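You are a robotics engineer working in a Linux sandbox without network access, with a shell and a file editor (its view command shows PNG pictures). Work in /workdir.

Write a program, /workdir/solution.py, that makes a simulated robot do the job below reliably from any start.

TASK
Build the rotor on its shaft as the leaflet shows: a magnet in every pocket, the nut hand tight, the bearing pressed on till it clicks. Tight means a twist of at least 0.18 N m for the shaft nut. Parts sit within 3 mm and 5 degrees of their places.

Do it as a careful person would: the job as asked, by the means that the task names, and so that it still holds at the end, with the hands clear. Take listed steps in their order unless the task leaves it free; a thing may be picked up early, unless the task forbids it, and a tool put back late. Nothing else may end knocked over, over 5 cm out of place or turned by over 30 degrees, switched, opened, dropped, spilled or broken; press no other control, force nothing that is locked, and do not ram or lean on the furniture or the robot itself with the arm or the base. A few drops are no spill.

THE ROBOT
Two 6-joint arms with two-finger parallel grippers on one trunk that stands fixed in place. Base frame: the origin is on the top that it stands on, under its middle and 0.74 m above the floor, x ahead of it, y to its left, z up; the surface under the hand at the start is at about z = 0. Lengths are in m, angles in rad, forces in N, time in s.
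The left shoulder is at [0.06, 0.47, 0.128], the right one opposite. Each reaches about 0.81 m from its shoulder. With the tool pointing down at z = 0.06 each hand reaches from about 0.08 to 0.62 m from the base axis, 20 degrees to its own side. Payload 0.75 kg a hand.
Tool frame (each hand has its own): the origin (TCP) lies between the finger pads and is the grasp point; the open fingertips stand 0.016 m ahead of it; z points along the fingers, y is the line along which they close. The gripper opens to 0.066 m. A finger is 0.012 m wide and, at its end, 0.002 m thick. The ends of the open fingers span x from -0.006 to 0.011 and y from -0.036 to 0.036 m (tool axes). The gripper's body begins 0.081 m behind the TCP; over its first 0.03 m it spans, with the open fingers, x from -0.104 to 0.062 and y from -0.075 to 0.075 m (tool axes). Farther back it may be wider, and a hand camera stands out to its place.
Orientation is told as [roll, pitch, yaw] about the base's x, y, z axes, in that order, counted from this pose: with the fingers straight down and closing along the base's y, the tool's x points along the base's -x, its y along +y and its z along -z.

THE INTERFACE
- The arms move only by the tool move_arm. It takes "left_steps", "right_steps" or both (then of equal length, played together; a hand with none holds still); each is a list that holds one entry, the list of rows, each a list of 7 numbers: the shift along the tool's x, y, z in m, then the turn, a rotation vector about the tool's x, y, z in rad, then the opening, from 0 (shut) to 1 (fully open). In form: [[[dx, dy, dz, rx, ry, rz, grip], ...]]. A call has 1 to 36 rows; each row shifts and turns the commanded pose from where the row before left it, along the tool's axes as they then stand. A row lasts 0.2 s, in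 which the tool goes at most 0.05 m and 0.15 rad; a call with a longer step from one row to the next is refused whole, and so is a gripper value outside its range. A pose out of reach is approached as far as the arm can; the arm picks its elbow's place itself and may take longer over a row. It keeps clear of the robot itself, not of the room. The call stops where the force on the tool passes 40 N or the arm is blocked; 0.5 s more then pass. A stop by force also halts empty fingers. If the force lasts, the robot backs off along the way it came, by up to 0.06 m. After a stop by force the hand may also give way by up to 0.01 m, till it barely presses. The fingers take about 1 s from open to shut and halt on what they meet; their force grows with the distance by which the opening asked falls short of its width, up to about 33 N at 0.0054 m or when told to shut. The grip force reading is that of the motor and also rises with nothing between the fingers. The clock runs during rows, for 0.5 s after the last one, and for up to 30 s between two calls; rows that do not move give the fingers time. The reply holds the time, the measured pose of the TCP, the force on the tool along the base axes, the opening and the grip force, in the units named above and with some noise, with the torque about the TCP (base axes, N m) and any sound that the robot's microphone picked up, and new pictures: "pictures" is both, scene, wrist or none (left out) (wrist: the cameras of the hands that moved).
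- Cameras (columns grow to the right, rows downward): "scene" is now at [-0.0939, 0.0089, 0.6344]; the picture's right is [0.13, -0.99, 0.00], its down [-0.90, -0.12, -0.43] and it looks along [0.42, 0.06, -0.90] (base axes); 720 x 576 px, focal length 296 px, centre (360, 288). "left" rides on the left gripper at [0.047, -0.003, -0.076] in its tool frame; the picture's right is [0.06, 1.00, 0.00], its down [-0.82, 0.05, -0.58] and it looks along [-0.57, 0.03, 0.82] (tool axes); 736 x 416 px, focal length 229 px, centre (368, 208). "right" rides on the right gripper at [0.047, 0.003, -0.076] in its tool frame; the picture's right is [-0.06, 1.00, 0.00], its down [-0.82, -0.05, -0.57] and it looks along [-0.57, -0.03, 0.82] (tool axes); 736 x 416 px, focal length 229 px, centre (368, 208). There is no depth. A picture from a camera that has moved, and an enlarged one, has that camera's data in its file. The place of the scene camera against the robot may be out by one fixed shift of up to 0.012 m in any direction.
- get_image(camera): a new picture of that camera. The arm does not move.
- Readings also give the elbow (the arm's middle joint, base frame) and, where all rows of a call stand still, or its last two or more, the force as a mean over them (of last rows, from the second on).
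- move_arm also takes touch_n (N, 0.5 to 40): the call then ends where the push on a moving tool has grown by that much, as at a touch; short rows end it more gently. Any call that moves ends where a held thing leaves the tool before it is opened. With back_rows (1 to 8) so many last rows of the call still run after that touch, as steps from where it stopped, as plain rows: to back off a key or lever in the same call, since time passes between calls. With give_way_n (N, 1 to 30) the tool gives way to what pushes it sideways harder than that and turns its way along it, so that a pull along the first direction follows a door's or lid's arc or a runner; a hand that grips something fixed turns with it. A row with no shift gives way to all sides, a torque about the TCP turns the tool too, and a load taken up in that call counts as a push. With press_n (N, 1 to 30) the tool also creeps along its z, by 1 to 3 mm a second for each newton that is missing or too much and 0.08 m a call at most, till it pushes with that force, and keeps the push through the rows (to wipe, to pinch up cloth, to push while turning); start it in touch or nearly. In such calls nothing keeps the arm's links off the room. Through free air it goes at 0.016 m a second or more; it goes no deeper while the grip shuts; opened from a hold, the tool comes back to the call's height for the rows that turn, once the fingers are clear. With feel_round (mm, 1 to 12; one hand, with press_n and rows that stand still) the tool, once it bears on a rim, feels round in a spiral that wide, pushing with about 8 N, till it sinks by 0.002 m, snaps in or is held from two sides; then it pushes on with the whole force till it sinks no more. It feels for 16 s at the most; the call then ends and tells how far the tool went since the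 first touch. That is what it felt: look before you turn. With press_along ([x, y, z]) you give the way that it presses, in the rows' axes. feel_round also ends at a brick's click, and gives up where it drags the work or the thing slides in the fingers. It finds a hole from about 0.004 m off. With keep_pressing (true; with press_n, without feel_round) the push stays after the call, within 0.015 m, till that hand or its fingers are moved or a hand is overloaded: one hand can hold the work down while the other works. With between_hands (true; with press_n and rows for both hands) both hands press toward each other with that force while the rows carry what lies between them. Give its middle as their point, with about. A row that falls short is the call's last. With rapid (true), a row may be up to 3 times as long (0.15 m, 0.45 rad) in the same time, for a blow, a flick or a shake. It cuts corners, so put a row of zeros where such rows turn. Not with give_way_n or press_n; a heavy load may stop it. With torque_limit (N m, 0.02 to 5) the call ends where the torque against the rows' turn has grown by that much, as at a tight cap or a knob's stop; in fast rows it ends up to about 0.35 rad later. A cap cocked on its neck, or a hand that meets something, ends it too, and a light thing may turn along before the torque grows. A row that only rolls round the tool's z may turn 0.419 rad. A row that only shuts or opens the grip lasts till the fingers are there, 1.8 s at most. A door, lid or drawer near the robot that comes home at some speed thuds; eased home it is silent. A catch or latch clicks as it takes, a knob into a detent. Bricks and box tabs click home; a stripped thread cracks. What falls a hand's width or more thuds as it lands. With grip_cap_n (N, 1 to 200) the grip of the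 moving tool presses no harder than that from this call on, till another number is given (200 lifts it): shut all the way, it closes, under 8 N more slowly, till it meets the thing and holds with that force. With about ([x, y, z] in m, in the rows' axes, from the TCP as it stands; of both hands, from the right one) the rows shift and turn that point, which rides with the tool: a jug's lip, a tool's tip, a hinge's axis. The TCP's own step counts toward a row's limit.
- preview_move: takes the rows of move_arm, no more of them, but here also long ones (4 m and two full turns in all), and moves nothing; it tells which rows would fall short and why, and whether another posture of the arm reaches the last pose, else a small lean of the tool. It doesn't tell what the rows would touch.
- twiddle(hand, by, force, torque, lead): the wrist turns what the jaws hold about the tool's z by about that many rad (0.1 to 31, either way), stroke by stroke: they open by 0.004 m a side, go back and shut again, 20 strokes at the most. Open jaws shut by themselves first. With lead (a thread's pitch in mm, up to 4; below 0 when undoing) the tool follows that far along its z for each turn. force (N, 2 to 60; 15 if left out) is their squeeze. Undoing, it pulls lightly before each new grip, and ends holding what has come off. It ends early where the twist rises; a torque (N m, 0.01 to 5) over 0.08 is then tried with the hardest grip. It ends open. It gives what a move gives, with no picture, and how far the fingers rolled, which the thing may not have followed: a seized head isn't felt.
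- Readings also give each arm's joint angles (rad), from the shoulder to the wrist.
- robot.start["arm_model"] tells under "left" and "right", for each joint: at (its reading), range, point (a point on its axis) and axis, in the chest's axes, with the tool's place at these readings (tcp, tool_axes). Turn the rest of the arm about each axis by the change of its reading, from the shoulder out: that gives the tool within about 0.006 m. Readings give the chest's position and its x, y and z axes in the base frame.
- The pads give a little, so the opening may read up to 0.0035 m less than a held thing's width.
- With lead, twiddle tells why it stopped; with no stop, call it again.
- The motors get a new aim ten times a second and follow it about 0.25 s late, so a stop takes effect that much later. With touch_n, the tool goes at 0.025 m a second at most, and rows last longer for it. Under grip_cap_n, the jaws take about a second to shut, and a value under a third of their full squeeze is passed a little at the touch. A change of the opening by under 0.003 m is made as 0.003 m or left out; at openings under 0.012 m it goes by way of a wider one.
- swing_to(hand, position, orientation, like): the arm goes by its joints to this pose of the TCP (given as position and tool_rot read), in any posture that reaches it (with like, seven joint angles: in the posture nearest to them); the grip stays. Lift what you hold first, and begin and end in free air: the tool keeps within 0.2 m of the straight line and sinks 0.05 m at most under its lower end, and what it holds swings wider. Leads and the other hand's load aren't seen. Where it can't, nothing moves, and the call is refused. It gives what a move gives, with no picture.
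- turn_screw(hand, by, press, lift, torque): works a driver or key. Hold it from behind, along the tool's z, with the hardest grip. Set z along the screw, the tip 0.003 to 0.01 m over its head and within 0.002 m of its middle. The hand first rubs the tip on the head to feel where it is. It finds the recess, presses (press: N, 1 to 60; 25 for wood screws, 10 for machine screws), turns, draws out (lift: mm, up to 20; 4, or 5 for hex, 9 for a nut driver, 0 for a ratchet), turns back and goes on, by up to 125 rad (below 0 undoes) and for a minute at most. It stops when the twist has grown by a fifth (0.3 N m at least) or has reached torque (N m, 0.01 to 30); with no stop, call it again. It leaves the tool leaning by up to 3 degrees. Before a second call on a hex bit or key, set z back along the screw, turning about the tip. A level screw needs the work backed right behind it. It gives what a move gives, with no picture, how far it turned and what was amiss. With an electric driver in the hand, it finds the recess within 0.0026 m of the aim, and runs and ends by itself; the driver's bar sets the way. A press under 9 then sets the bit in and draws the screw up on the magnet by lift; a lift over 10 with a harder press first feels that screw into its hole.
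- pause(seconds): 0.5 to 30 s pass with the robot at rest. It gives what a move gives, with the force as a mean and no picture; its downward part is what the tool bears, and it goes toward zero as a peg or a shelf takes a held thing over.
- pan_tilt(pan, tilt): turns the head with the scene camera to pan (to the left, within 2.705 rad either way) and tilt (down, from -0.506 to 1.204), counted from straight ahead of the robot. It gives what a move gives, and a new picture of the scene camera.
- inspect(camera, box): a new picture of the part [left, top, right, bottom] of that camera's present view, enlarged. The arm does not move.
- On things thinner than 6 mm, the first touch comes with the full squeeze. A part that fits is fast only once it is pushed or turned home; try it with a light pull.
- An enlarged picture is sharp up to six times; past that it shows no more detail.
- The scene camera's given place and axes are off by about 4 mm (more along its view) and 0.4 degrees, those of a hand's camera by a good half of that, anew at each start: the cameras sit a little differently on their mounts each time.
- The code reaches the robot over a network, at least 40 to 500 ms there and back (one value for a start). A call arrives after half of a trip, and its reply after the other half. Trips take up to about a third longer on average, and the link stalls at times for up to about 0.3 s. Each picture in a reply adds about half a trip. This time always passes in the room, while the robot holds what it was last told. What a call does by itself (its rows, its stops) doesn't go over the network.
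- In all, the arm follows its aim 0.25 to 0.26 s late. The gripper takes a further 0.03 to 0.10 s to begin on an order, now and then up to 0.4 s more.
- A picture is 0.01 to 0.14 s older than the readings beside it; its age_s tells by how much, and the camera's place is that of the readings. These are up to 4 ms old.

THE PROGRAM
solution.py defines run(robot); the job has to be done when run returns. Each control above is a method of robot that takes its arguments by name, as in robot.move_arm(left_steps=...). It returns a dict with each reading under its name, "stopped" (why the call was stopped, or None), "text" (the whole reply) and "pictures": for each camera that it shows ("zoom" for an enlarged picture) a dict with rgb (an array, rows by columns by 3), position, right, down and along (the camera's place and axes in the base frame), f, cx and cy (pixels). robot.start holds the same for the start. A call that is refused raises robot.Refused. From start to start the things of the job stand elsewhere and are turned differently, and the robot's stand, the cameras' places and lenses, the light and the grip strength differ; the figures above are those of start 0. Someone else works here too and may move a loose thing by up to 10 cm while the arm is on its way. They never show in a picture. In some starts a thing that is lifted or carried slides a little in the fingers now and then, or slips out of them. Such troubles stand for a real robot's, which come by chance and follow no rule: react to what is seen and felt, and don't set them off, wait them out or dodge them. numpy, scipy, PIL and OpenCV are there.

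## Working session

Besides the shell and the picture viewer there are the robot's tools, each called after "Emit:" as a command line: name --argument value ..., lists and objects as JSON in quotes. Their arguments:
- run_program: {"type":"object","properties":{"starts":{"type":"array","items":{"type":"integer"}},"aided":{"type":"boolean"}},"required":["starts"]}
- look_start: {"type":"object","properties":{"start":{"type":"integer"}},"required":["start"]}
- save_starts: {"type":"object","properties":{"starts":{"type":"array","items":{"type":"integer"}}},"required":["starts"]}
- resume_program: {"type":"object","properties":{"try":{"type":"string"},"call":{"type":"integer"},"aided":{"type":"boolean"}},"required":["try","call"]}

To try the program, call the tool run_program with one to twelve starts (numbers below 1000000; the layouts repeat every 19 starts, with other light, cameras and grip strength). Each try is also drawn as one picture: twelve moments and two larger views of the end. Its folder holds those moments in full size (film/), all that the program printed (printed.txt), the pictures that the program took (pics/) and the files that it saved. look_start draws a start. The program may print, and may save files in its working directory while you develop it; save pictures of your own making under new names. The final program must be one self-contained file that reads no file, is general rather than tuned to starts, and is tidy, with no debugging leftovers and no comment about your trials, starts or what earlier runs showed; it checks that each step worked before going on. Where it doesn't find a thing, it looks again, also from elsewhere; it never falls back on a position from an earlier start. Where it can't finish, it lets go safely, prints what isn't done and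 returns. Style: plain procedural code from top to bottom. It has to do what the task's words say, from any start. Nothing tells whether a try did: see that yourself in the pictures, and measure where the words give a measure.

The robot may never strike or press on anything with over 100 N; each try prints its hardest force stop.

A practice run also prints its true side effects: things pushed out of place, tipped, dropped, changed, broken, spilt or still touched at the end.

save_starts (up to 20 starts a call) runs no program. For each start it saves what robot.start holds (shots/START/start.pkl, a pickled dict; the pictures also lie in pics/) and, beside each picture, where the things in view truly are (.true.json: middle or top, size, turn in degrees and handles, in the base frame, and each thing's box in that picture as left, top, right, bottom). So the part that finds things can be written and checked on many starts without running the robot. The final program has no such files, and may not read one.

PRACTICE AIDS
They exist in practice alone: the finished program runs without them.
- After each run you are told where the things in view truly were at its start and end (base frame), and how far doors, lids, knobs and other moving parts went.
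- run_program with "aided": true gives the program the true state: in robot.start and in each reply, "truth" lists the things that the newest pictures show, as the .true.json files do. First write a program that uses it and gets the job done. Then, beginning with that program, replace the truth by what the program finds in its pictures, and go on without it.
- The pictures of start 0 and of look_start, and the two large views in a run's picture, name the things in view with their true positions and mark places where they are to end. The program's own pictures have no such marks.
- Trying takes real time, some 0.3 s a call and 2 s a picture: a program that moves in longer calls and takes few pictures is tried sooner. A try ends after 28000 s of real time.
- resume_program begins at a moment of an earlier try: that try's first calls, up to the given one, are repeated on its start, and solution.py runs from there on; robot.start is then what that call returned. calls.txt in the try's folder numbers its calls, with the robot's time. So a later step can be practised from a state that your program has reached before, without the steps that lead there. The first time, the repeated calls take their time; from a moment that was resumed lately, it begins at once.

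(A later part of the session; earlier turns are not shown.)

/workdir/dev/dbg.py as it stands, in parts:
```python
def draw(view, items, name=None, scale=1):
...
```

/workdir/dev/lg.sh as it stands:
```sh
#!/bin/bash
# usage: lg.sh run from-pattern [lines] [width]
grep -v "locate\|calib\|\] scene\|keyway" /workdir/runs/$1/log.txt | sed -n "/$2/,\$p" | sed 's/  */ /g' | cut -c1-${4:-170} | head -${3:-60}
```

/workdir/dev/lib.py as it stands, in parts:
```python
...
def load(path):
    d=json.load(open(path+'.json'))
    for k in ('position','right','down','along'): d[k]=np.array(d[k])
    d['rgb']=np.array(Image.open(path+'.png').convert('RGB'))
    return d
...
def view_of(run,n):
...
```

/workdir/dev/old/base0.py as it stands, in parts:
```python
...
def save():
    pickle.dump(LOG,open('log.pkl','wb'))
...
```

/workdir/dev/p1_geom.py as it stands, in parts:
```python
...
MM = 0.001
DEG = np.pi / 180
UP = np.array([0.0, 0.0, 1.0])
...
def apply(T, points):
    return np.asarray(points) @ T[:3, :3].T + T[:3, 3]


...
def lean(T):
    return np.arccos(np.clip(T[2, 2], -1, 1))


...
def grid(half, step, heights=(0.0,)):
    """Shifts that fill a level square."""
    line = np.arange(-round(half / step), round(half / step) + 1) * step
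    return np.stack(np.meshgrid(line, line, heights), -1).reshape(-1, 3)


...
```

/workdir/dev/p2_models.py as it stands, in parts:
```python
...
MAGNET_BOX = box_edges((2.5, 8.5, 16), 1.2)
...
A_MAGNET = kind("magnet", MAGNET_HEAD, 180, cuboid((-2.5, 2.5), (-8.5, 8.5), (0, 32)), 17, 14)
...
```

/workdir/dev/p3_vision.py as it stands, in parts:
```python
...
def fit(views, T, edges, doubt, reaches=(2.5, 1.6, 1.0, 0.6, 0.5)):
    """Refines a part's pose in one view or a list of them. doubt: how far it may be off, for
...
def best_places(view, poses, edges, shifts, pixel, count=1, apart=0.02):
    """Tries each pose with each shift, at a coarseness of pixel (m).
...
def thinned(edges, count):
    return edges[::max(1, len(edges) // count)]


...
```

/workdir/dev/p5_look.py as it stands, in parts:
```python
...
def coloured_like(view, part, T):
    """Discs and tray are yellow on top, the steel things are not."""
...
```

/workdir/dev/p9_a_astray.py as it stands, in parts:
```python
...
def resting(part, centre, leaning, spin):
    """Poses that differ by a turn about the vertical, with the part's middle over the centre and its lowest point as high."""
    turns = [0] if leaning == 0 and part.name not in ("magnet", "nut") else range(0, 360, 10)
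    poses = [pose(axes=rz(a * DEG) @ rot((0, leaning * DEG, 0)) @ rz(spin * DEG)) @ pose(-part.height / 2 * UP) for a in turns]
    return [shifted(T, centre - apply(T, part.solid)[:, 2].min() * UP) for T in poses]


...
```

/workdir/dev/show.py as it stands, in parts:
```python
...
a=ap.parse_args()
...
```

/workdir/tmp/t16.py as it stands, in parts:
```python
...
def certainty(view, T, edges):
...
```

Emit:
run_program --starts '[3,5,7,8,9,10,11,14,15,16,17,18]' --aided true

```text
start 3: the program ran to its end; ended at 905 s after 574 calls; force stops 0; side effects: none; picture: runs/030_start3/film.png
truly, at the start (base frame, m): lamination stack middle [0.286, 0.175, 0.016], turned -36.0 degrees; brass end disc middle [0.165, 0.142, 0.017], turned -120.0 degrees; brass end disc middle [0.167, 0.238, 0.017], turned -44.0 degrees; magnet blank middle [0.172, -0.14, 0.02], turned -90.0 degrees; magnet blank middle [0.172, -0.19, 0.02], turned -90.0 degrees; magnet blank middle [0.172, -0.24, 0.02], turned -90.0 degrees; magnet blank middle [0.228, -0.14, 0.02], turned -90.0 degrees; magnet blank middle [0.228, -0.19, 0.02], turned -90.0 degrees; magnet blank middle [0.228, -0.24, 0.02], turned -90.0 degrees; shaft nut middle [0.36, -0.293, 0.005], turned -162.0 degrees; rotor bearing middle [0.319, 0.057, 0.005], turned -38.0 degrees; rotor leaflet middle [0.513, -0.037, 0.133], turned -87.0 degrees
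truly, at the end (base frame, m): lamination stack middle [0.2, 0.0, 0.066], turned -91.0 degrees; brass end disc middle [0.2, 0.0, 0.085], turned -88.0 degrees; brass end disc middle [0.2, 0.0, 0.047], turned -90.0 degrees; rotor bearing middle [0.2, 0.0, 0.104], turned -58.0 degrees; clipboard middle [0.465, 0.46, 0.009], turned -95.0 degrees

start 5: the program ran to its end; ended at 1086 s after 555 calls; force stops 0; side effects: none; picture: runs/030_start5/film.png
truly, at the start (base frame, m): lamination stack middle [0.314, 0.156, 0.016], turned -104.0 degrees; brass end disc middle [0.215, 0.142, 0.017], turned -120.0 degrees; brass end disc middle [0.215, 0.238, 0.017], turned -40.0 degrees; magnet blank middle [0.222, -0.14, 0.02], turned -90.0 degrees; magnet blank middle [0.222, -0.19, 0.02], turned -90.0 degrees; magnet blank middle [0.222, -0.24, 0.02], turned -90.0 degrees; magnet blank middle [0.278, -0.14, 0.02], turned -90.0 degrees; magnet blank middle [0.278, -0.19, 0.02], turned -90.0 degrees; magnet blank middle [0.278, -0.24, 0.02], turned -90.0 degrees; shaft nut middle [0.377, -0.166, 0.005], turned -46.0 degrees; rotor bearing middle [0.111, -0.039, 0.005], turned -93.0 degrees; rotor leaflet middle [0.539, -0.092, 0.133], turned -91.0 degrees
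truly, at the end (base frame, m): lamination stack middle [0.25, 0.0, 0.066], turned -92.0 degrees; brass end disc middle [0.25, 0.0, 0.085], turned -90.0 degrees; brass end disc middle [0.25, 0.0, 0.047], turned -91.0 degrees; rotor bearing middle [0.25, 0.0, 0.104], turned -154.0 degrees; clipboard middle [0.515, 0.46, 0.009], turned -95.0 degrees

start 7: the program ran to its end; ended at 1137 s after 589 calls; force stops 0; side effects: none; picture: runs/030_start7/film.png
truly, at the start (base frame, m): lamination stack middle [0.298, 0.124, 0.016], turned 42.0 degrees; brass end disc middle [0.164, 0.194, 0.017], turned -117.0 degrees; brass end disc middle [0.167, 0.287, 0.017], turned -42.0 degrees; magnet blank middle [0.172, -0.09, 0.02], turned -90.0 degrees; magnet blank middle [0.172, -0.14, 0.02], turned -90.0 degrees; magnet blank middle [0.172, -0.19, 0.02], turned -90.0 degrees; magnet blank middle [0.228, -0.09, 0.02], turned -90.0 degrees; magnet blank middle [0.228, -0.14, 0.02], turned -90.0 degrees; magnet blank middle [0.228, -0.19, 0.02], turned -90.0 degrees; shaft nut middle [0.302, -0.104, 0.005], turned -170.0 degrees; rotor bearing middle [0.089, -0.001, 0.005], turned 179.0 degrees; rotor leaflet middle [0.486, 0.044, 0.133], turned -91.0 degrees
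truly, at the end (base frame, m): lamination stack middle [0.2, 0.05, 0.066], turned -89.0 degrees; brass end disc middle [0.2, 0.05, 0.047], turned -91.0 degrees; brass end disc middle [0.2, 0.05, 0.085], turned -89.0 degrees; rotor bearing middle [0.2, 0.05, 0.104], turned -3.0 degrees; clipboard middle [0.465, 0.51, 0.009], turned -95.0 degrees

start 8: the program ran to its end; ended at 1264 s after 588 calls; force stops 0; side effects: none; picture: runs/030_start8/film.png
truly, at the start (base frame, m): lamination stack middle [0.316, 0.062, 0.016], turned 76.0 degrees; brass end disc middle [0.165, 0.092, 0.017], turned -120.0 degrees; brass end disc middle [0.165, 0.188, 0.017], turned -40.0 degrees; magnet blank middle [0.172, -0.19, 0.02], turned -90.0 degrees; magnet blank middle [0.172, -0.24, 0.02], turned -90.0 degrees; magnet blank middle [0.172, -0.29, 0.02], turned -90.0 degrees; magnet blank middle [0.228, -0.19, 0.02], turned -90.0 degrees; magnet blank middle [0.228, -0.24, 0.02], turned -90.0 degrees; magnet blank middle [0.228, -0.29, 0.02], turned -90.0 degrees; shaft nut middle [0.282, -0.114, 0.005], turned -85.0 degrees; rotor bearing middle [0.28, -0.017, 0.005], turned 103.0 degrees; rotor leaflet middle [0.477, -0.124, 0.133], turned -88.0 degrees; clipboard middle [0.465, 0.41, 0.009], turned -95.0 degrees
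truly, at the end (base frame, m): lamination stack middle [0.2, -0.05, 0.066], turned -89.0 degrees; brass end disc middle [0.2, -0.05, 0.085], turned -87.0 degrees; brass end disc middle [0.2, -0.05, 0.047], turned -88.0 degrees; rotor bearing middle [0.2, -0.05, 0.104], turned 123.0 degrees; clipboard middle [0.465, 0.41, 0.009], turned -95.0 degrees; rotor leaflet middle [0.477, -0.124, 0.133], turned -88.0 degrees

start 9: the program ran to its end; ended at 632 s after 363 calls; force stops 7, the hardest at 48 N; side effects: none; picture: runs/030_start9/film.png
truly, at the start (base frame, m): lamination stack middle [0.207, 0.169, 0.016], turned 51.0 degrees; brass end disc middle [0.115, 0.092, 0.017], turned -120.0 degrees; brass end disc middle [0.115, 0.188, 0.017], turned -40.0 degrees; magnet blank middle [0.122, -0.19, 0.02], turned -90.0 degrees; magnet blank middle [0.122, -0.24, 0.02], turned -90.0 degrees; magnet blank middle [0.122, -0.29, 0.02], turned -90.0 degrees; magnet blank middle [0.178, -0.19, 0.02], turned -90.0 degrees; magnet blank middle [0.178, -0.24, 0.02], turned -90.0 degrees; magnet blank middle [0.178, -0.29, 0.02], turned -90.0 degrees; shaft nut middle [0.259, -0.305, 0.005], turned -159.0 degrees; rotor bearing middle [0.217, 0.019, 0.005], turned 178.0 degrees; rotor leaflet middle [0.412, -0.137, 0.133], turned -83.0 degrees
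truly, at the end (base frame, m): lamination stack middle [0.15, -0.05, 0.066], turned -91.0 degrees; brass end disc middle [0.115, 0.188, 0.017], turned -40.0 degrees; magnet blank middle [0.122, -0.29, 0.02], turned -90.0 degrees; rotor bearing middle [0.217, 0.019, 0.005], turned 178.0 degrees; clipboard middle [0.415, 0.41, 0.009], turned -95.0 degrees; rotor leaflet middle [0.412, -0.137, 0.133], turned -83.0 degrees
Not done: magnet 5, magnet 6, second disc, nut, tightening the nut, bearing, pressing the bearing - something is in the right hand's way

start 10: the program ran to its end; ended at 918 s after 533 calls; force stops 0; side effects: none; picture: runs/030_start10/film.png
truly, at the start (base frame, m): lamination stack middle [0.217, 0.071, 0.016], turned -43.0 degrees; brass end disc middle [0.115, 0.092, 0.017], turned -120.0 degrees; brass end disc middle [0.115, 0.188, 0.017], turned -40.0 degrees; magnet blank middle [0.122, -0.19, 0.02], turned -90.0 degrees; magnet blank middle [0.122, -0.24, 0.02], turned -90.0 degrees; magnet blank middle [0.122, -0.29, 0.02], turned -90.0 degrees; magnet blank middle [0.178, -0.19, 0.02], turned -90.0 degrees; magnet blank middle [0.178, -0.24, 0.02], turned -90.0 degrees; magnet blank middle [0.178, -0.29, 0.02], turned -90.0 degrees; shaft nut middle [0.232, -0.106, 0.005], turned 83.0 degrees; rotor bearing middle [0.063, -0.128, 0.005], turned 157.0 degrees; clipboard middle [0.415, 0.41, 0.009], turned -95.0 degrees; rotor leaflet middle [0.464, -0.009, 0.133], turned -93.0 degrees
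truly, at the end (base frame, m): lamination stack middle [0.15, -0.05, 0.066], turned -87.0 degrees; brass end disc middle [0.15, -0.05, 0.047], turned -87.0 degrees; brass end disc middle [0.15, -0.05, 0.085], turned -90.0 degrees; rotor bearing middle [0.15, -0.05, 0.104], turned 47.0 degrees; clipboard middle [0.415, 0.41, 0.009], turned -95.0 degrees

start 11: the program ran to its end; ended at 946 s after 544 calls; force stops 0; side effects: none; picture: runs/030_start11/film.png
truly, at the start (base frame, m): lamination stack middle [0.322, 0.173, 0.016], turned 25.0 degrees; brass end disc middle [0.213, 0.141, 0.017], turned -123.0 degrees; brass end disc middle [0.215, 0.238, 0.017], turned -40.0 degrees; magnet blank middle [0.222, -0.14, 0.02], turned -90.0 degrees; magnet blank middle [0.222, -0.19, 0.02], turned -90.0 degrees; magnet blank middle [0.222, -0.24, 0.02], turned -90.0 degrees; magnet blank middle [0.278, -0.14, 0.02], turned -90.0 degrees; magnet blank middle [0.278, -0.19, 0.02], turned -90.0 degrees; magnet blank middle [0.278, -0.24, 0.02], turned -90.0 degrees; shaft nut middle [0.412, -0.149, 0.005], turned 109.0 degrees; rotor bearing middle [0.058, -0.182, 0.005], turned 168.0 degrees; rotor leaflet middle [0.558, 0.004, 0.133], turned -89.0 degrees
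truly, at the end (base frame, m): lamination stack middle [0.25, 0.0, 0.066], turned -92.0 degrees; brass end disc middle [0.25, 0.0, 0.047], turned -93.0 degrees; brass end disc middle [0.25, 0.0, 0.085], turned -90.0 degrees; rotor bearing middle [0.25, 0.0, 0.104], turned -51.0 degrees; clipboard middle [0.515, 0.46, 0.009], turned -95.0 degrees

start 14: the program ran to its end; ended at 1050 s after 606 calls; force stops 0; side effects: none; picture: runs/030_start14/film.png
truly, at the start (base frame, m): lamination stack middle [0.274, 0.128, 0.016], turned -19.0 degrees; brass end disc middle [0.165, 0.092, 0.017], turned -120.0 degrees; brass end disc middle [0.165, 0.188, 0.017], turned -40.0 degrees; magnet blank middle [0.172, -0.19, 0.02], turned -90.0 degrees; magnet blank middle [0.172, -0.24, 0.02], turned -90.0 degrees; magnet blank middle [0.172, -0.29, 0.02], turned -90.0 degrees; magnet blank middle [0.228, -0.19, 0.02], turned -90.0 degrees; magnet blank middle [0.228, -0.24, 0.02], turned -90.0 degrees; magnet blank middle [0.228, -0.29, 0.02], turned -90.0 degrees; shaft nut middle [0.14, 0.022, 0.005], turned -144.0 degrees; rotor bearing middle [0.335, -0.379, 0.005], turned -127.0 degrees; clipboard middle [0.465, 0.41, 0.009], turned -95.0 degrees; rotor leaflet middle [0.452, -0.073, 0.133], turned -95.0 degrees
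truly, at the end (base frame, m): lamination stack middle [0.2, -0.05, 0.066], turned -92.0 degrees; brass end disc middle [0.2, -0.05, 0.085], turned -87.0 degrees; brass end disc middle [0.2, -0.05, 0.047], turned -91.0 degrees; rotor bearing middle [0.2, -0.05, 0.104], turned 163.0 degrees; clipboard middle [0.465, 0.41, 0.009], turned -95.0 degrees; rotor leaflet middle [0.452, -0.073, 0.133], turned -95.0 degrees

start 15: the program ran to its end; ended at 1009 s after 576 calls; force stops 0; side effects: none; picture: runs/030_start15/film.png
truly, at the start (base frame, m): lamination stack middle [0.357, 0.018, 0.016], turned 147.0 degrees; brass end disc middle [0.215, 0.142, 0.017], turned -120.0 degrees; brass end disc middle [0.215, 0.238, 0.017], turned -40.0 degrees; magnet blank middle [0.222, -0.14, 0.02], turned -90.0 degrees; magnet blank middle [0.222, -0.19, 0.02], turned -90.0 degrees; magnet blank middle [0.222, -0.24, 0.02], turned -90.0 degrees; magnet blank middle [0.278, -0.14, 0.02], turned -90.0 degrees; magnet blank middle [0.278, -0.19, 0.02], turned -90.0 degrees; magnet blank middle [0.278, -0.24, 0.02], turned -90.0 degrees; shaft nut middle [0.368, -0.286, 0.005], turned 49.0 degrees; rotor bearing middle [0.119, -0.108, 0.005], turned 40.0 degrees; rotor leaflet middle [0.535, 0.067, 0.133], turned -95.0 degrees
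truly, at the end (base frame, m): lamination stack middle [0.25, 0.0, 0.066], turned -91.0 degrees; brass end disc middle [0.25, 0.0, 0.085], turned -87.0 degrees; brass end disc middle [0.25, 0.0, 0.047], turned -91.0 degrees; rotor bearing middle [0.25, 0.0, 0.104], turned 20.0 degrees; clipboard middle [0.515, 0.46, 0.009], turned -95.0 degrees

start 16: the program ran to its end; ended at 1508 s after 917 calls; force stops 0; side effects: none; picture: runs/030_start16/film.png
truly, at the start (base frame, m): lamination stack middle [0.018, 0.264, 0.016], turned 97.0 degrees; brass end disc middle [0.114, 0.144, 0.017], turned -116.0 degrees; brass end disc middle [0.115, 0.238, 0.017], turned -40.0 degrees; magnet blank middle [0.122, -0.14, 0.02], turned -90.0 degrees; magnet blank middle [0.122, -0.19, 0.02], turned -90.0 degrees; magnet blank middle [0.122, -0.24, 0.02], turned -90.0 degrees; magnet blank middle [0.178, -0.14, 0.02], turned -90.0 degrees; magnet blank middle [0.178, -0.19, 0.02], turned -90.0 degrees; magnet blank middle [0.178, -0.24, 0.02], turned -90.0 degrees; shaft nut middle [0.206, 0.067, 0.005], turned 176.0 degrees; rotor bearing middle [0.247, -0.266, 0.005], turned 11.0 degrees; clipboard middle [0.415, 0.46, 0.009], turned -95.0 degrees; rotor leaflet middle [0.458, 0.041, 0.133], turned -103.0 degrees
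truly, at the end (base frame, m): lamination stack middle [0.15, 0.0, 0.066], turned -91.0 degrees; brass end disc middle [0.15, 0.0, 0.085], turned -87.0 degrees; brass end disc middle [0.15, 0.0, 0.047], turned -90.0 degrees; rotor bearing middle [0.15, 0.0, 0.104], turned -9.0 degrees; clipboard middle [0.415, 0.46, 0.009], turned -95.0 degrees

start 17: the program ran to its end; ended at 1300 s after 670 calls; force stops 0; side effects: none; picture: runs/030_start17/film.png
truly, at the start (base frame, m): lamination stack middle [0.283, 0.265, 0.016], turned 147.0 degrees; brass end disc middle [0.165, 0.142, 0.017], turned -120.0 degrees; brass end disc middle [0.165, 0.238, 0.017], turned -40.0 degrees; magnet blank middle [0.172, -0.14, 0.02], turned -90.0 degrees; magnet blank middle [0.172, -0.19, 0.02], turned -90.0 degrees; magnet blank middle [0.172, -0.24, 0.02], turned -90.0 degrees; magnet blank middle [0.228, -0.14, 0.02], turned -90.0 degrees; magnet blank middle [0.228, -0.19, 0.02], turned -90.0 degrees; magnet blank middle [0.228, -0.24, 0.02], turned -90.0 degrees; shaft nut middle [0.272, 0.032, 0.005], turned 125.0 degrees; rotor bearing middle [0.019, -0.109, 0.005], turned -141.0 degrees; rotor leaflet middle [0.449, -0.125, 0.133], turned -97.0 degrees
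truly, at the end (base frame, m): lamination stack middle [0.2, 0.0, 0.066], turned -93.0 degrees; brass end disc middle [0.2, 0.0, 0.085], turned -91.0 degrees; brass end disc middle [0.2, 0.0, 0.047], turned -91.0 degrees; shaft nut middle [0.2, 0.0, 0.092], turned -76.0 degrees; rotor bearing middle [0.2, 0.0, 0.104], turned 128.0 degrees; clipboard middle [0.465, 0.46, 0.009], turned -95.0 degrees; rotor leaflet middle [0.449, -0.125, 0.133], turned -97.0 degrees

start 18: the program ran to its end; ended at 1016 s after 627 calls; force stops 0; side effects: none; picture: runs/030_start18/film.png
truly, at the start (base frame, m): lamination stack middle [0.262, 0.049, 0.016], turned 82.0 degrees; brass end disc middle [0.117, 0.142, 0.017], turned -106.0 degrees; brass end disc middle [0.115, 0.238, 0.017], turned -40.0 degrees; magnet blank middle [0.122, -0.14, 0.02], turned -90.0 degrees; magnet blank middle [0.122, -0.19, 0.02], turned -90.0 degrees; magnet blank middle [0.122, -0.24, 0.02], turned -90.0 degrees; magnet blank middle [0.178, -0.14, 0.02], turned -90.0 degrees; magnet blank middle [0.178, -0.19, 0.02], turned -90.0 degrees; magnet blank middle [0.178, -0.24, 0.02], turned -90.0 degrees; shaft nut middle [-0.024, -0.243, 0.005], turned -52.0 degrees; rotor bearing middle [0.277, -0.251, 0.005], turned 83.0 degrees; clipboard middle [0.415, 0.46, 0.009], turned -95.0 degrees; rotor leaflet middle [0.472, 0.019, 0.133], turned -100.0 degrees
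truly, at the end (base frame, m): lamination stack middle [0.15, 0.0, 0.066], turned -90.0 degrees; brass end disc middle [0.15, 0.0, 0.085], turned -91.0 degrees; brass end disc middle [0.15, 0.0, 0.047], turned -90.0 degrees; rotor bearing middle [0.15, 0.0, 0.104], turned -97.0 degrees; clipboard middle [0.415, 0.46, 0.009], turned -95.0 degrees
```

```bash
cd /workdir; dev/sum.sh 030_start{3,5,7,8,9,10,11,14,15,16,17,18} 2>/dev/null | sed 's/ TRUE / T/g'; ls runs/030_start3 | grep -v "^ck_\|^view\|^scene"; grep -v "truly" runs/030_start3/printed.txt | head
```

```text
--- 030_start3
|28 firs [46 held 0.58 [-0.3, 0.0, 0.2, -0.0, -0.1, -2.9]] |71 stac |116 magn |152 magn w |199 magn |229 magn w |265 magn |302 magn [321 held 0.83 [-0.1, -0.1, 0.6, 0.1, -0.0, -4.3]] |339 seco |382 nut |422 tigh |513 bear |551 pres
--- 030_start5
|30 firs |73 stac |116 magn w |165 magn |195 magn |230 magn w |265 magn w |309 magn w |345 seco w |383 nut |416 tigh |500 bear w |535 pres
--- 030_start7
|30 firs |72 stac [94 held 0.22 [-0.0, 0.1, 15.1, -0.2, 0.0, -1.7]] wwww |128 magn w |164 magn [183 held 0.80 [-0.6, 0.0, 1.8, 0.1, 0.6, 0.1]] w |195 magn |227 magn w [263 pocket 151 172 0.69 0.37 0] |263 magn |300 magn w |349 seco w |391 nut |430 tigh |530 bear w |570 pres
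--- 030_start8
|30 firs wwww |76 stac [94 SLIPPED [311.4 61.6 130.6 77.2 179.5]] [116 look 0.90 [311. 67. 16.] T[312 67 16] 74.0] ww |163 magn |199 magn w |231 magn w |264 magn |299 magn |332 magn |363 seco wwww |412 nut |445 tigh |532 bear |567 pres
--- 030_start9
|30 firs [49 held 0.69 [0.4, -0.2, 3.6, 0.1, 0.2, -2.0]] wwww |79 stac ww |127 magn |161 magn w |197 magn |233 magn w |268 magn [285 SLIPPED [ 170.3 -181.7 173.5 171.4 179.6]] [306 look 0.33 [ 203. -207. 23.] T[ 203 -203 11] 112.0 tilt 116] [316 look 0.40 [ 171. -109. 17.] T[150 -71 66] 0.0] [327 look 0.30 [126. 1. 28.] T[168 -40 66] -61.0] [337 look 0.57 [119. 76. 0.] T[ 203 -203 11] 112.0 tilt 116] [fetch right 0.022 ] [354 >> move_arm ['stopped in row 5 (right hand): the force on th] [355 >> move_arm ['stopped in row 3 (right hand): the force on th] [356 >> move_arm ['stopped in row 3 (right hand): the force on th] [357 >> move_arm ['stopped in row 3 (right hand): the force on th] [357 TROUBLE Trouble("something is in the right hand's way") Trac] [358 >> move_arm ['stopped in row 3 (right hand): the force on th] [359 >> move_arm ['stopped in row 3 (right hand): the force on th] [360 >> move_arm ['stopped in row 3 (right hand): the force on th]
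--- 030_start10
|30 firs wwww |78 stac |124 magn |157 magn |190 magn ww |238 magn |270 magn |302 magn |333 seco w |367 nut |400 tigh |484 bear |514 pres
--- 030_start11
|28 firs ww |70 stac |115 magn w |150 magn |184 magn |216 magn w |252 magn |290 magn w |322 seco ww |364 nut |399 tigh |488 bear |524 pres
--- 030_start14
|30 firs wwww |79 stac wwww |131 magn |166 magn [184 held 0.82 [0.4, -0.1, 0.4, 0.0, -0.1, -3.7]] |202 magn |243 magn |274 magn |306 magn |340 seco www |387 nut [405 look 0.24 [101. 53. 21.] T[95 67 5] -139.0] [424 look 0.83 [88. 69. 2.] T[95 67 5] -139.0] |457 tigh |547 bear |582 pres
--- 030_start15
|30 firs w |80 stac |129 magn ww |179 magn ww |228 magn w |259 magn w |291 magn [325 pocket 176 190 0.81 0.38 1] |325 magn |356 seco w |395 nut w |431 tigh |519 bear |552 pres
--- 030_start16
|30 firs [50 held 0.31 [-0.6, 0.4, -1.2, 0.3, -0.0, -0.9]] ww |78 stac |121 magn [143 held 0.82 [-0.1, -0.0, 2.6, -0.0, 0.1, -0.0]] w |158 magn [181 held 0.81 [-0.5, 0.1, 1.6, 0.1, 0.5, -0.0]] |197 magn w |233 magn [250 SLIPPED [ 184.2 -196. 176.9 -88.9 179.9]] [271 look 0.64 [ 253. -197. 3.] T[ 243 -186 3] -130.0 tilt 90] [fetch right 0.045 ] |340 magn [360 held 0.76 [-0.2, -0.1, 12.7, 0.0, 0.3, -2.0]] w [369 held 0.88 [-0.3, 0.1, 0.6, -0.1, 0.2, 1.6]] w [386 pocket 220 164 0.83 0.58 2] |386 magn [409 held 0.77 [-0.5, 0.1, 5.0, 0.1, 0.5, 0.0]] |420 seco |460 nut [536 look 0.79 [161. -12. 101.] T[150 0 102] 0.0] [fetch left 0.055 [] [604 look 0.87 [161. -12. 102.] T[150 0 102] -60.0] [fetch left 0.056 [] [680 look 0.82 [161. -12. 102.] T[150 0 102] 60.0] [fetch left 0.056 [] [741 look 0.95 [242. -50. 4.] T[232 -39 5] -35.0] |775 tigh |863 bear |895 pres
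--- 030_start17
|30 firs [48 held 0.65 [0.1, 0.1, -0.4, 0.3, 0.1, -1.8]] w |75 stac w |123 magn w |169 magn [184 held 0.81 [0.5, -0.1, 0.3, -0.1, -0.0, -3.9]] ww |213 magn w |247 magn |282 magn |315 magn w |348 seco |385 nut [405 look 0.69 [277. 38. 4.] T[272 32 5] 125.0] [fetch left 0.028 [] |499 tigh |588 bear ww |650 pres
--- 030_start18
|30 firs |81 stac |127 magn |163 magn w |202 magn w |234 magn |266 magn w [314 pocket 154 161 0.68 0.62 1] |314 magn |348 seco ww |394 nut [426 look 0.24 [ 392. -145. 45.] T[ -82 -245 5] -32.0] [436 look 0.35 [494. -31. 18.] T[ -82 -245 5] -32.0] [446 look 0.90 [ -86. -237. 4.] T[ -82 -245 5] -32.0] |482 tigh |576 bear |609 pres
calls.txt
film
film.png
log.txt
meta.pkl
pics
printed.txt
solution.py
```

```bash
cd /workdir; dev/lg.sh 030_start9 "^\[285" 22 260 | grep -v "touch\|move_arm"; python3 dev/show.py 030_start9 301 306 332 337 -c 2 -s 0.9 -r
```

```text
[285 457s] SLIPPED [ 170.3 -181.7 173.5 171.4 179.6]
[297 467s] new things [[212.0, -202.0, 0.0], [145.0, -82.0, 0.0], [149.0, -21.0, 0.0], [105.0, 70.0, 0.0], [201.0, 148.0, 0.0], [104.0, 491.0, 0.0]] near [ 170.32 -181.71 173.5 ] []
[301 476s] guesses magnet [ 211.65 -202.11 0. ] 0.025 ['0.48 [ 195.1 -222. 1.1 128.8 91.7]', '0.59 [ 195.6 -203.2 2.2 36. 50.5]']
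[306 491s] guesses magnet [ 211.65 -202.11 0. ] 0.025 ['0.44 [ 205.1 -206.2 -3.2 20.4 7.5]', '0.70 [ 198.4 -207.8 4.6 17.5 21. ]']
[306 491s] look_for magnet 0.33 [ 197.3 -208.2 8. 18.3 19.7] [ 203. -207. 23.] TRUE [ 203 -203 11] 112.0 tilt 116
[311 504s] guesses magnet [144.62 -82.47 0. ] 0.025 ['0.51 [ 104.6 -106.3 7.7 102.6 71.6]', '0.50 [ 102.9 -104.5 4.2 114.6 98.6]']
[316 519s] guesses magnet [144.62 -82.47 0. ] 0.025 ['0.32 [182. -80.3 9.4 -48.4 90.9]', '0.32 [176.8 -92.5 -2.2 164.1 90.6]']
[316 519s] look_for magnet 0.40 [ 156.6 -107.5 10.6 99.4 65.4] [ 171. -109. 17.] TRUE [150 -71 66] 0.0
[321 537s] guesses magnet [148.79 -21.08 0. ] 0.025 ['0.27 [123.4 0.5 4.7 -89.7 4. ]', '0.26 [106.1 -7.3 0.9 -3.1 100.1]']
[327 558s] guesses magnet [148.79 -21.08 0. ] 0.025 ['0.33 [173. 5. 0.7 -94.8 88.6]', '0.21 [145.2 2.9 10.5 -90. 78.6]']
[327 558s] look_for magnet 0.30 [118.4 -1. 14.1 148.1 27.3] [126. 1. 28.] TRUE [168 -40 66] -61.0
[332 573s] guesses magnet [104.95 70.17 0. ] 0.025 ['0.56 [ 133.8 76.2 -5.2 -176.4 81.8]', '0.64 [134.3 76.4 -3.5 -46.4 64.9]']
[337 588s] guesses magnet [104.95 70.17 0. ] 0.025 ['0.67 [135. 74.6 3.1 173. 88.9]', '0.71 [ 135.1 73.5 3.1 -176.8 90.3]']
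[337 588s] look_for magnet 0.57 [135.3 75.7 0.4 171.4 90.3] [119. 76. 0.] TRUE [ 203 -203 11] 112.0 tilt 116
[337 588s] fetch right 0.022 [119.3 79.3 13. 0. 180. ] 44.0 False [ 0. 0. 0. 8.1 89.7]
[344 605s] again 0.66 [ 0.2 -1.4 1.8 -0.1 -1. -0. ] TRUE [ 203 -203 11] 112.0 tilt 116
[346 607s] again 0.68 [ 0.3 -0.2 3.4 -5.8 -0.5 0. ] TRUE [ 203 -203 11] 112.0 tilt 116
```

View /workdir/tmp/m.png

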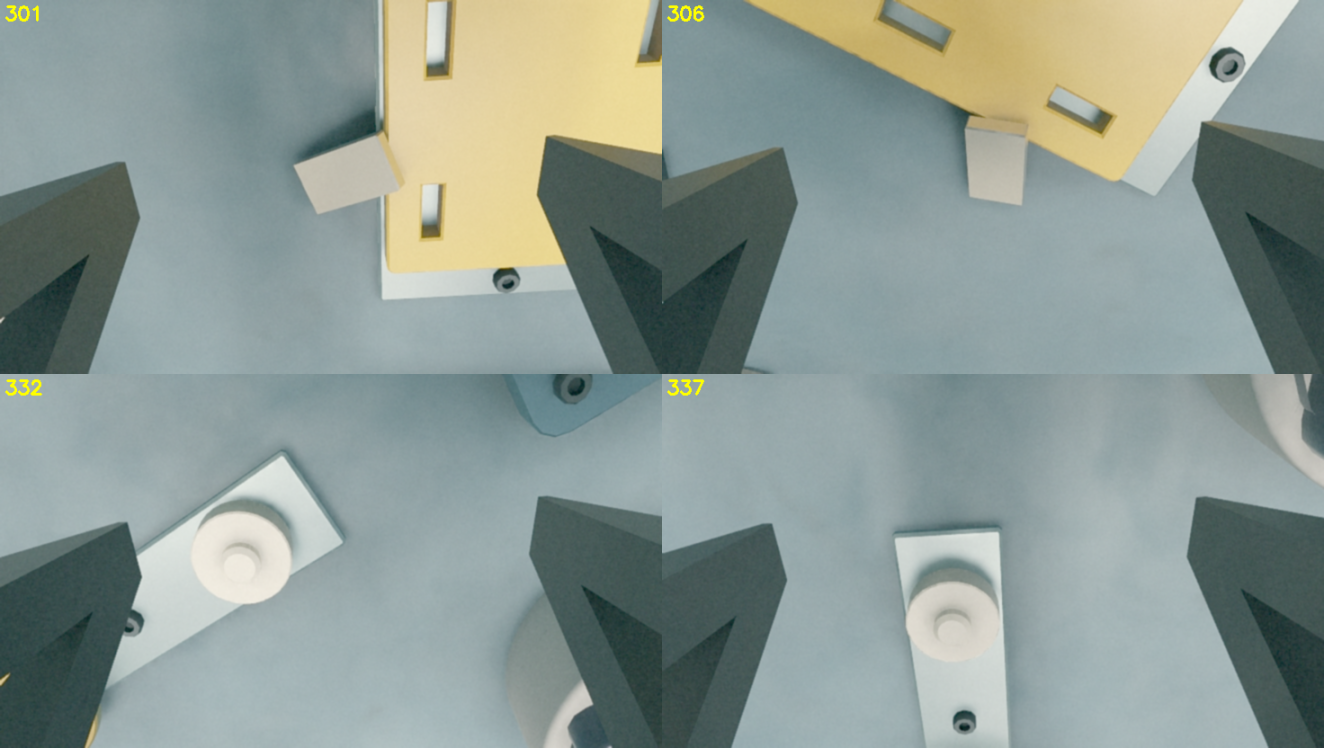

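```bash
cd /workdir; cat tmp/t17.py | head -50; cat dev/dbg.py; grep -o '"[a-z_]*":' shots/0/pics/000_scene.true.json | sort | uniq -c; python3 - <<'E'
import pickle
M=pickle.load(open('/workdir/runs/030_start9/meta.pkl','rb'))
print([t for t in M[301]['truth'] if t.get('tilt')])
E
```

```text
__name__='x'
exec(open('/workdir/tmp/t16.py').read().split('C=cases')[0])
R=[r for k in '01' for r in pickle.load(open('tmp/res%s.pkl'%k,'rb')) if r[2]=='magnet']
def box(inset,half=(2.5,8.5,16),step=1.2):
    edges, axes = [], np.diag(half)
    for (face, across, along), side, end in product(permutations(axes), (1, -1), (1, -1)):
        middle = side * face + end * (across - inset * unit(across)) + (0,0,16)
        edges.append(segment(middle - along, middle + along, round(2 * norm(along) / step), side * unit(face)))
    return np.vstack(edges)
good=[r for r in R if norm(np.array(r[4]['centre'])-apply(r[3],0.016*UP))<0.016]
V={id(r):[view_of(r[0],x[0])[0] for x in r[1]] for r in R}
for inset in (0,0.25,0.4,0.55,0.7):
    E=box(inset); out=[]
    for r in good:
        views=V[id(r)]; P=fit(views,r[3],E,(4,4,6,8,8,8),(2,1.5,1,0.7))
        Q=[fit(v,P,E,(1,1,1,1,1,1),(1.5,1,0.6,0.5)) for v in views]; F=[fit(v,P,E,(5,5,5,1,1,1),(1.5,1,0.6,0.5)) for v in views]
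        out.append([certainty(v,q,E) for v,q in zip(views,Q)]+[(apply(f,0.016*UP)[2]-apply(P,0.016*UP)[2])/MM for f in F]+[(apply(P,0.016*UP)[2]-r[4]['centre'][2])/MM,abs(abs(lean(P)/DEG-90)-abs(r[4]['tilt']-90))])
    o=np.array(out); print(inset,o.mean(0),o.std(0),o[:,:2].min())
for r in R:
    P=r[3]; k=np.abs(P[2,:3]).argmax(); half=np.array([2.5,8.5,16])
    ax=[np.linspace(-1,1,7)*(h-1.2) for h in half]; ax[k]=[half[k]*np.sign(P[2,k])]
    pts=apply(P,cuboid(*ax)+(0,0,0.016)); s=''
    for v in V[id(r)]:
        c=sample(v.image,project(v,pts)[None])[0]; med=np.median(v.image[v.hidden==0],0)
        s+=' | R/B %.2f rel %.2f bright %.2f spread %.2f'%(np.median(c[:,0]/c[:,2]),np.median(c[:,0]/c[:,2])/(med[0]/med[2]),np.median(c[:,2])/med[2],np.ptp(np.percentile(c[:,2],[10,90]))/np.median(c[:,2]))
    print(any(r is g for g in good),r[0],r[1][0][0],s)
def draw(view, items, name=None, scale=1):
    from PIL import Image
    im = np.clip(view.image, 0, 255).astype(np.uint8)
    im[view.hidden > 0] = (im[view.hidden > 0] * 0.7 + np.array([0, 0, 50])).astype(np.uint8)
    im = cv2.resize(im, None, fx=scale, fy=scale, interpolation=cv2.INTER_CUBIC)
    for k, (T, edges) in enumerate(items):
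        _, px, n, _ = facing_samples(view, T, edges)
        for u, nn in zip(px[in_sight(view, px)], n):
            cv2.circle(im, tuple(int(v) for v in np.round(((u + 0.5) * scale - 0.5) * 16)), 16, [(255, 0, 0), (0, 255, 0), (255, 0, 255), (0, 0, 255)][k % 4], -1, cv2.LINE_AA, 4)
    if name: Image.fromarray(im).save(name)
    return im
     13 "box":
     13 "centre":
     13 "foot_top_z":
     13 "name":
     13 "size":
      1 "things":
     13 "tilt":
      1 "time_s":
     13 "yaw":
[{'name': 'magnet blank', 'centre': [0.203, -0.203, 0.011], 'size': [0.017, 0.005, 0.032], 'yaw': 112.0, 'tilt': 116, 'foot_top_z': [0.0, 0.022]}]
```

```bash
cd /workdir; cat tmp/t16.py | head -30; cat > tmp/t19.py <<'E'
exec(open('/workdir/dev/lib.py').read())
exec(open('/workdir/dev/p5_look.py').read()); exec(open('/workdir/dev/p9_a_astray.py').read())
log=lambda *a:None
views=[view_of('030_start9',n)[0] for n in (301,306)]
part=A_MAGNET; edges=MAGNET_BOX; c=np.array([0.2116,-0.2021,0])
items=[[],[]]
for i,view in enumerate(views):
  for leaning in (45,60,75):
    for spin in (0,30,150):
        T0 = best_places(view, resting(part, c, leaning, spin), thinned(edges, 110), grid(0.025, 0.0015, (0,0.013)), 0.0015)[0]
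        T = fit(view, T0, edges, (4, 4, 6, 10, 10, 10), (3, 2, 1.5, 1, 0.7, 0.5))
        P = fit(views, T, edges, (4, 4, 6, 8, 8, 8), (4, 3, 2, 1.5, 1, 0.7))
        sh=[certainty(v, fit(v, P, edges, np.ones(6), (1.5, 1, 0.6, 0.5)), edges) for v in views]
        print(i,leaning,spin,(apply(T,0.016*UP)/MM).round(),'%.0f %.2f'%(lean(T)/DEG,certainty(view,T,edges)),(apply(P,0.016*UP)/MM).round(),'%.0f'%(lean(P)/DEG),np.array(sh),[coloured_like(v,part,P) for v in views])
        items[i].append((sum(sh),P))
P=max(items[0]+items[1],key=lambda e:e[0])[1]
Image.fromarray(np.hstack([draw(v,[(P,edges)],scale=1) for v in views])).save('tmp/m.png')
E
python3 tmp/t19.py
```

```text
__name__='x'
exec(open('/workdir/tmp/t15.py').read())
import sys
def certainty(view, T, edges):
    _, pixels, normals, _ = facing_samples(view, T, edges)
    seen = in_sight(view, pixels)
    offset, contrast, _, _ = measure(view, T, edges, 0.5 * MM)
    if len(offset) < 10:
        return 0.0
    outward = (normals * np.sign(np.sum(normals * (pixels - pixels.mean(0)), 1))[:, None])[seen]
    alike = np.exp(12 * (outward @ outward.T - 1))
    good = alike @ (np.minimum(contrast / 8, 1) * np.exp(-(offset / (0.35 * MM)) ** 2)) / alike.sum(1)
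    return np.exp(np.average(np.log(good + 0.02), weights=1 / alike.sum(1))) * min(1, 1.5 * seen.mean())
C=cases(['025_start3','025_start9','026_start3','026_start9','026_start14'])
res=[]
for run,vs in C[int(sys.argv[1])::2]:
    name=vs[0][1]; c=vs[0][2]; part=PARTS[name]; edges=ANY_WAY[name]
    views=[view_of(run,x[0])[0] for x in vs]; m=view_of(run,vs[0][0])[1]
    ts=[t for t in m['truth'] or [] if name in t['name']]
    t=min(ts,key=lambda t:norm(np.array(t['centre'][:2])-c[:2]))
    for k in ts:
        if k is not t or abs(k['centre'][2]-0.02)<1e-4:
            for v in views: hide(v,cylinder(13,0,36)+np.r_[k['centre'][:2],0]+(0.003*(-3 if '14' in run else 1),0,0),3)
    t0=time.time(); found=[]
    for v in views: found+=guesses(v,part,c,0.025,(0,0.013))
    results=[]
    for s,P in found:
        P = fit(views, P, edges, (4, 4, 6, 8, 8, 8), (4, 3, 2, 1.5, 1))
        shares = [certainty(view, fit(view, P, edges, (1,1,1,1,1,1), (1.5, 1, 0.6,0.5)), edges) for view in views]
        results.append((np.mean(shares),shares,P))
0 45 0 [ 208. -203.   12.] 50 0.59 [ 208. -205.   15.] 53 [0.52 0.1 ] [np.True_, np.True_]
0 45 30 [ 208. -205.   16.] 53 0.55 [ 208. -205.   15.] 53 [0.55 0.12] [np.True_, np.True_]
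0 45 150 [ 207. -205.   12.] 63 0.89 [ 207. -203.    9.] 64 [0.88 0.92] [False, False]
0 60 0 [ 207. -204.   12.] 63 0.88 [ 207. -203.    9.] 64 [0.88 0.92] [False, False]
0 60 30 [ 207. -204.   14.] 59 0.46 [ 207. -203.   10.] 59 [0.6  0.08] [np.True_, np.True_]
0 60 150 [ 207. -203.    9.] 64 0.78 [ 207. -203.    9.] 64 [0.88 0.92] [False, False]
0 75 0 [ 207. -203.    9.] 64 0.82 [ 207. -203.    9.] 64 [0.88 0.91] [False, False]
0 75 30 [ 203. -204.   10.] 86 0.19 [ 206. -204.    9.] 109 [0.69 0.72] [False, False]
0 75 150 [ 208. -204.   11.] 70 0.52 [ 207. -203.    9.] 64 [0.88 0.92] [False, False]
1 45 0 [ 202. -206.   14.] 50 0.40 [ 207. -203.    9.] 64 [0.88 0.92] [False, False]
1 45 30 [ 201. -207.   16.] 46 0.36 [ 203. -205.   13.] 54 [0.32 0.34] [False, False]
1 45 150 [ 206. -204.   11.] 62 0.94 [ 207. -203.    9.] 64 [0.88 0.92] [False, False]
1 60 0 [ 206. -204.   11.] 62 0.94 [ 207. -203.    9.] 64 [0.88 0.92] [False, False]
1 60 30 [ 206. -204.    9.] 63 0.51 [ 207. -203.    9.] 64 [0.88 0.92] [False, False]
1 60 150 [ 206. -204.   11.] 62 0.94 [ 207. -203.    9.] 64 [0.88 0.92] [False, False]
1 75 0 [ 204. -205.   13.] 70 0.80 [ 206. -204.    8.] 71 [0.73 0.72] [False, False]
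1 75 30 [ 187. -184.    9.] 88 0.66 [ 188. -183.    7.] 90 [0.43 0.63] [False, False]
1 75 150 [ 188. -184.    8.] 81 0.39 [ 188. -183.    7.] 90 [0.39 0.58] [False, False]
```

```bash
cd /workdir; grep "on shaft nut" runs/030_start16/log.txt | sed 's/  */ /g' | cut -c1-100 | head -6; grep -h "on shaft nut" runs/030_start*/log.txt | awk '{for(i=1;i<=NF;i++) if($i=="nut") print $(i+2)}' | sort | uniq -c | tr '\n' ' '; echo; n=$(grep "on shaft nut" runs/030_start16/log.txt | head -4 | sed 's/^\[ *\([0-9]*\).*/\1/' | tr '\n' ' '); python3 dev/show.py 030_start16 $n -c 2 -s 0.8 -k 1; python3 dev/show.py 030_start7 94 -c 1 -s 0.8 -k 1 -o tmp/a.png;  python3 dev/show.py 028_start16 94 -c 1 -s 0.8 -k 1 -o tmp/b.png; python3 -c "
from PIL import Image; a=Image.open('/workdir/tmp/m.png'); b=Image.open('/workdir/tmp/a.png'); d=Image.open('/workdir/tmp/b.png'); c=Image.new('RGB',(a.width,a.height+b.height)); c.paste(a,(0,0)); c.paste(b,(0,a.height)); c.paste(d,(b.width,a.height)); c.save('/workdir/tmp/m.png')"
```

```text
[529 797s] on shaft nut 0.49 0.50 [ 161.8 -10.1 100.2 -179.6 0.5] TRUE [150 0 102] 0.0
[597 905s] on shaft nut 0.60 0.56 [ 162. -13.3 101.2 -179.5 0.4] TRUE [150 0 102] -60.0
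[673 1030s] on shaft nut 0.63 0.56 [ 159.7 -13.6 101.1 -179.5 0.5] TRUE [150 0 102] 60.0
[775 1206s] on shaft nut 0.57 0.62 [ 161.8 -13.6 101. -179.5 0.5] TRUE [150 0 102] -120.0
[776 1206s] on shaft nut 0.58 0.78 [ 161.8 -13.3 99.2 -179.6 0.3] TRUE [150 0 102] -120.0
[790 1235s] on shaft nut 0.82 0.85 [ 160.4 -10.4 95.6 -140. 0.1] TRUE [150 0 100] -80.0
      1 0.41       1 0.50       2 0.54       4 0.56       1 0.57       1 0.59       1 0.60       1 0.62       1 0.65       1 0.67       2 0.68       3 0.70       9 0.72       3 0.74       1 0.75       6 0.78       4 0.79       3 0.82       8 0.85       1 0.87       4 0.90       7 0.92       6 0.93      13 0.95      11 0.97       7 1.00 
```

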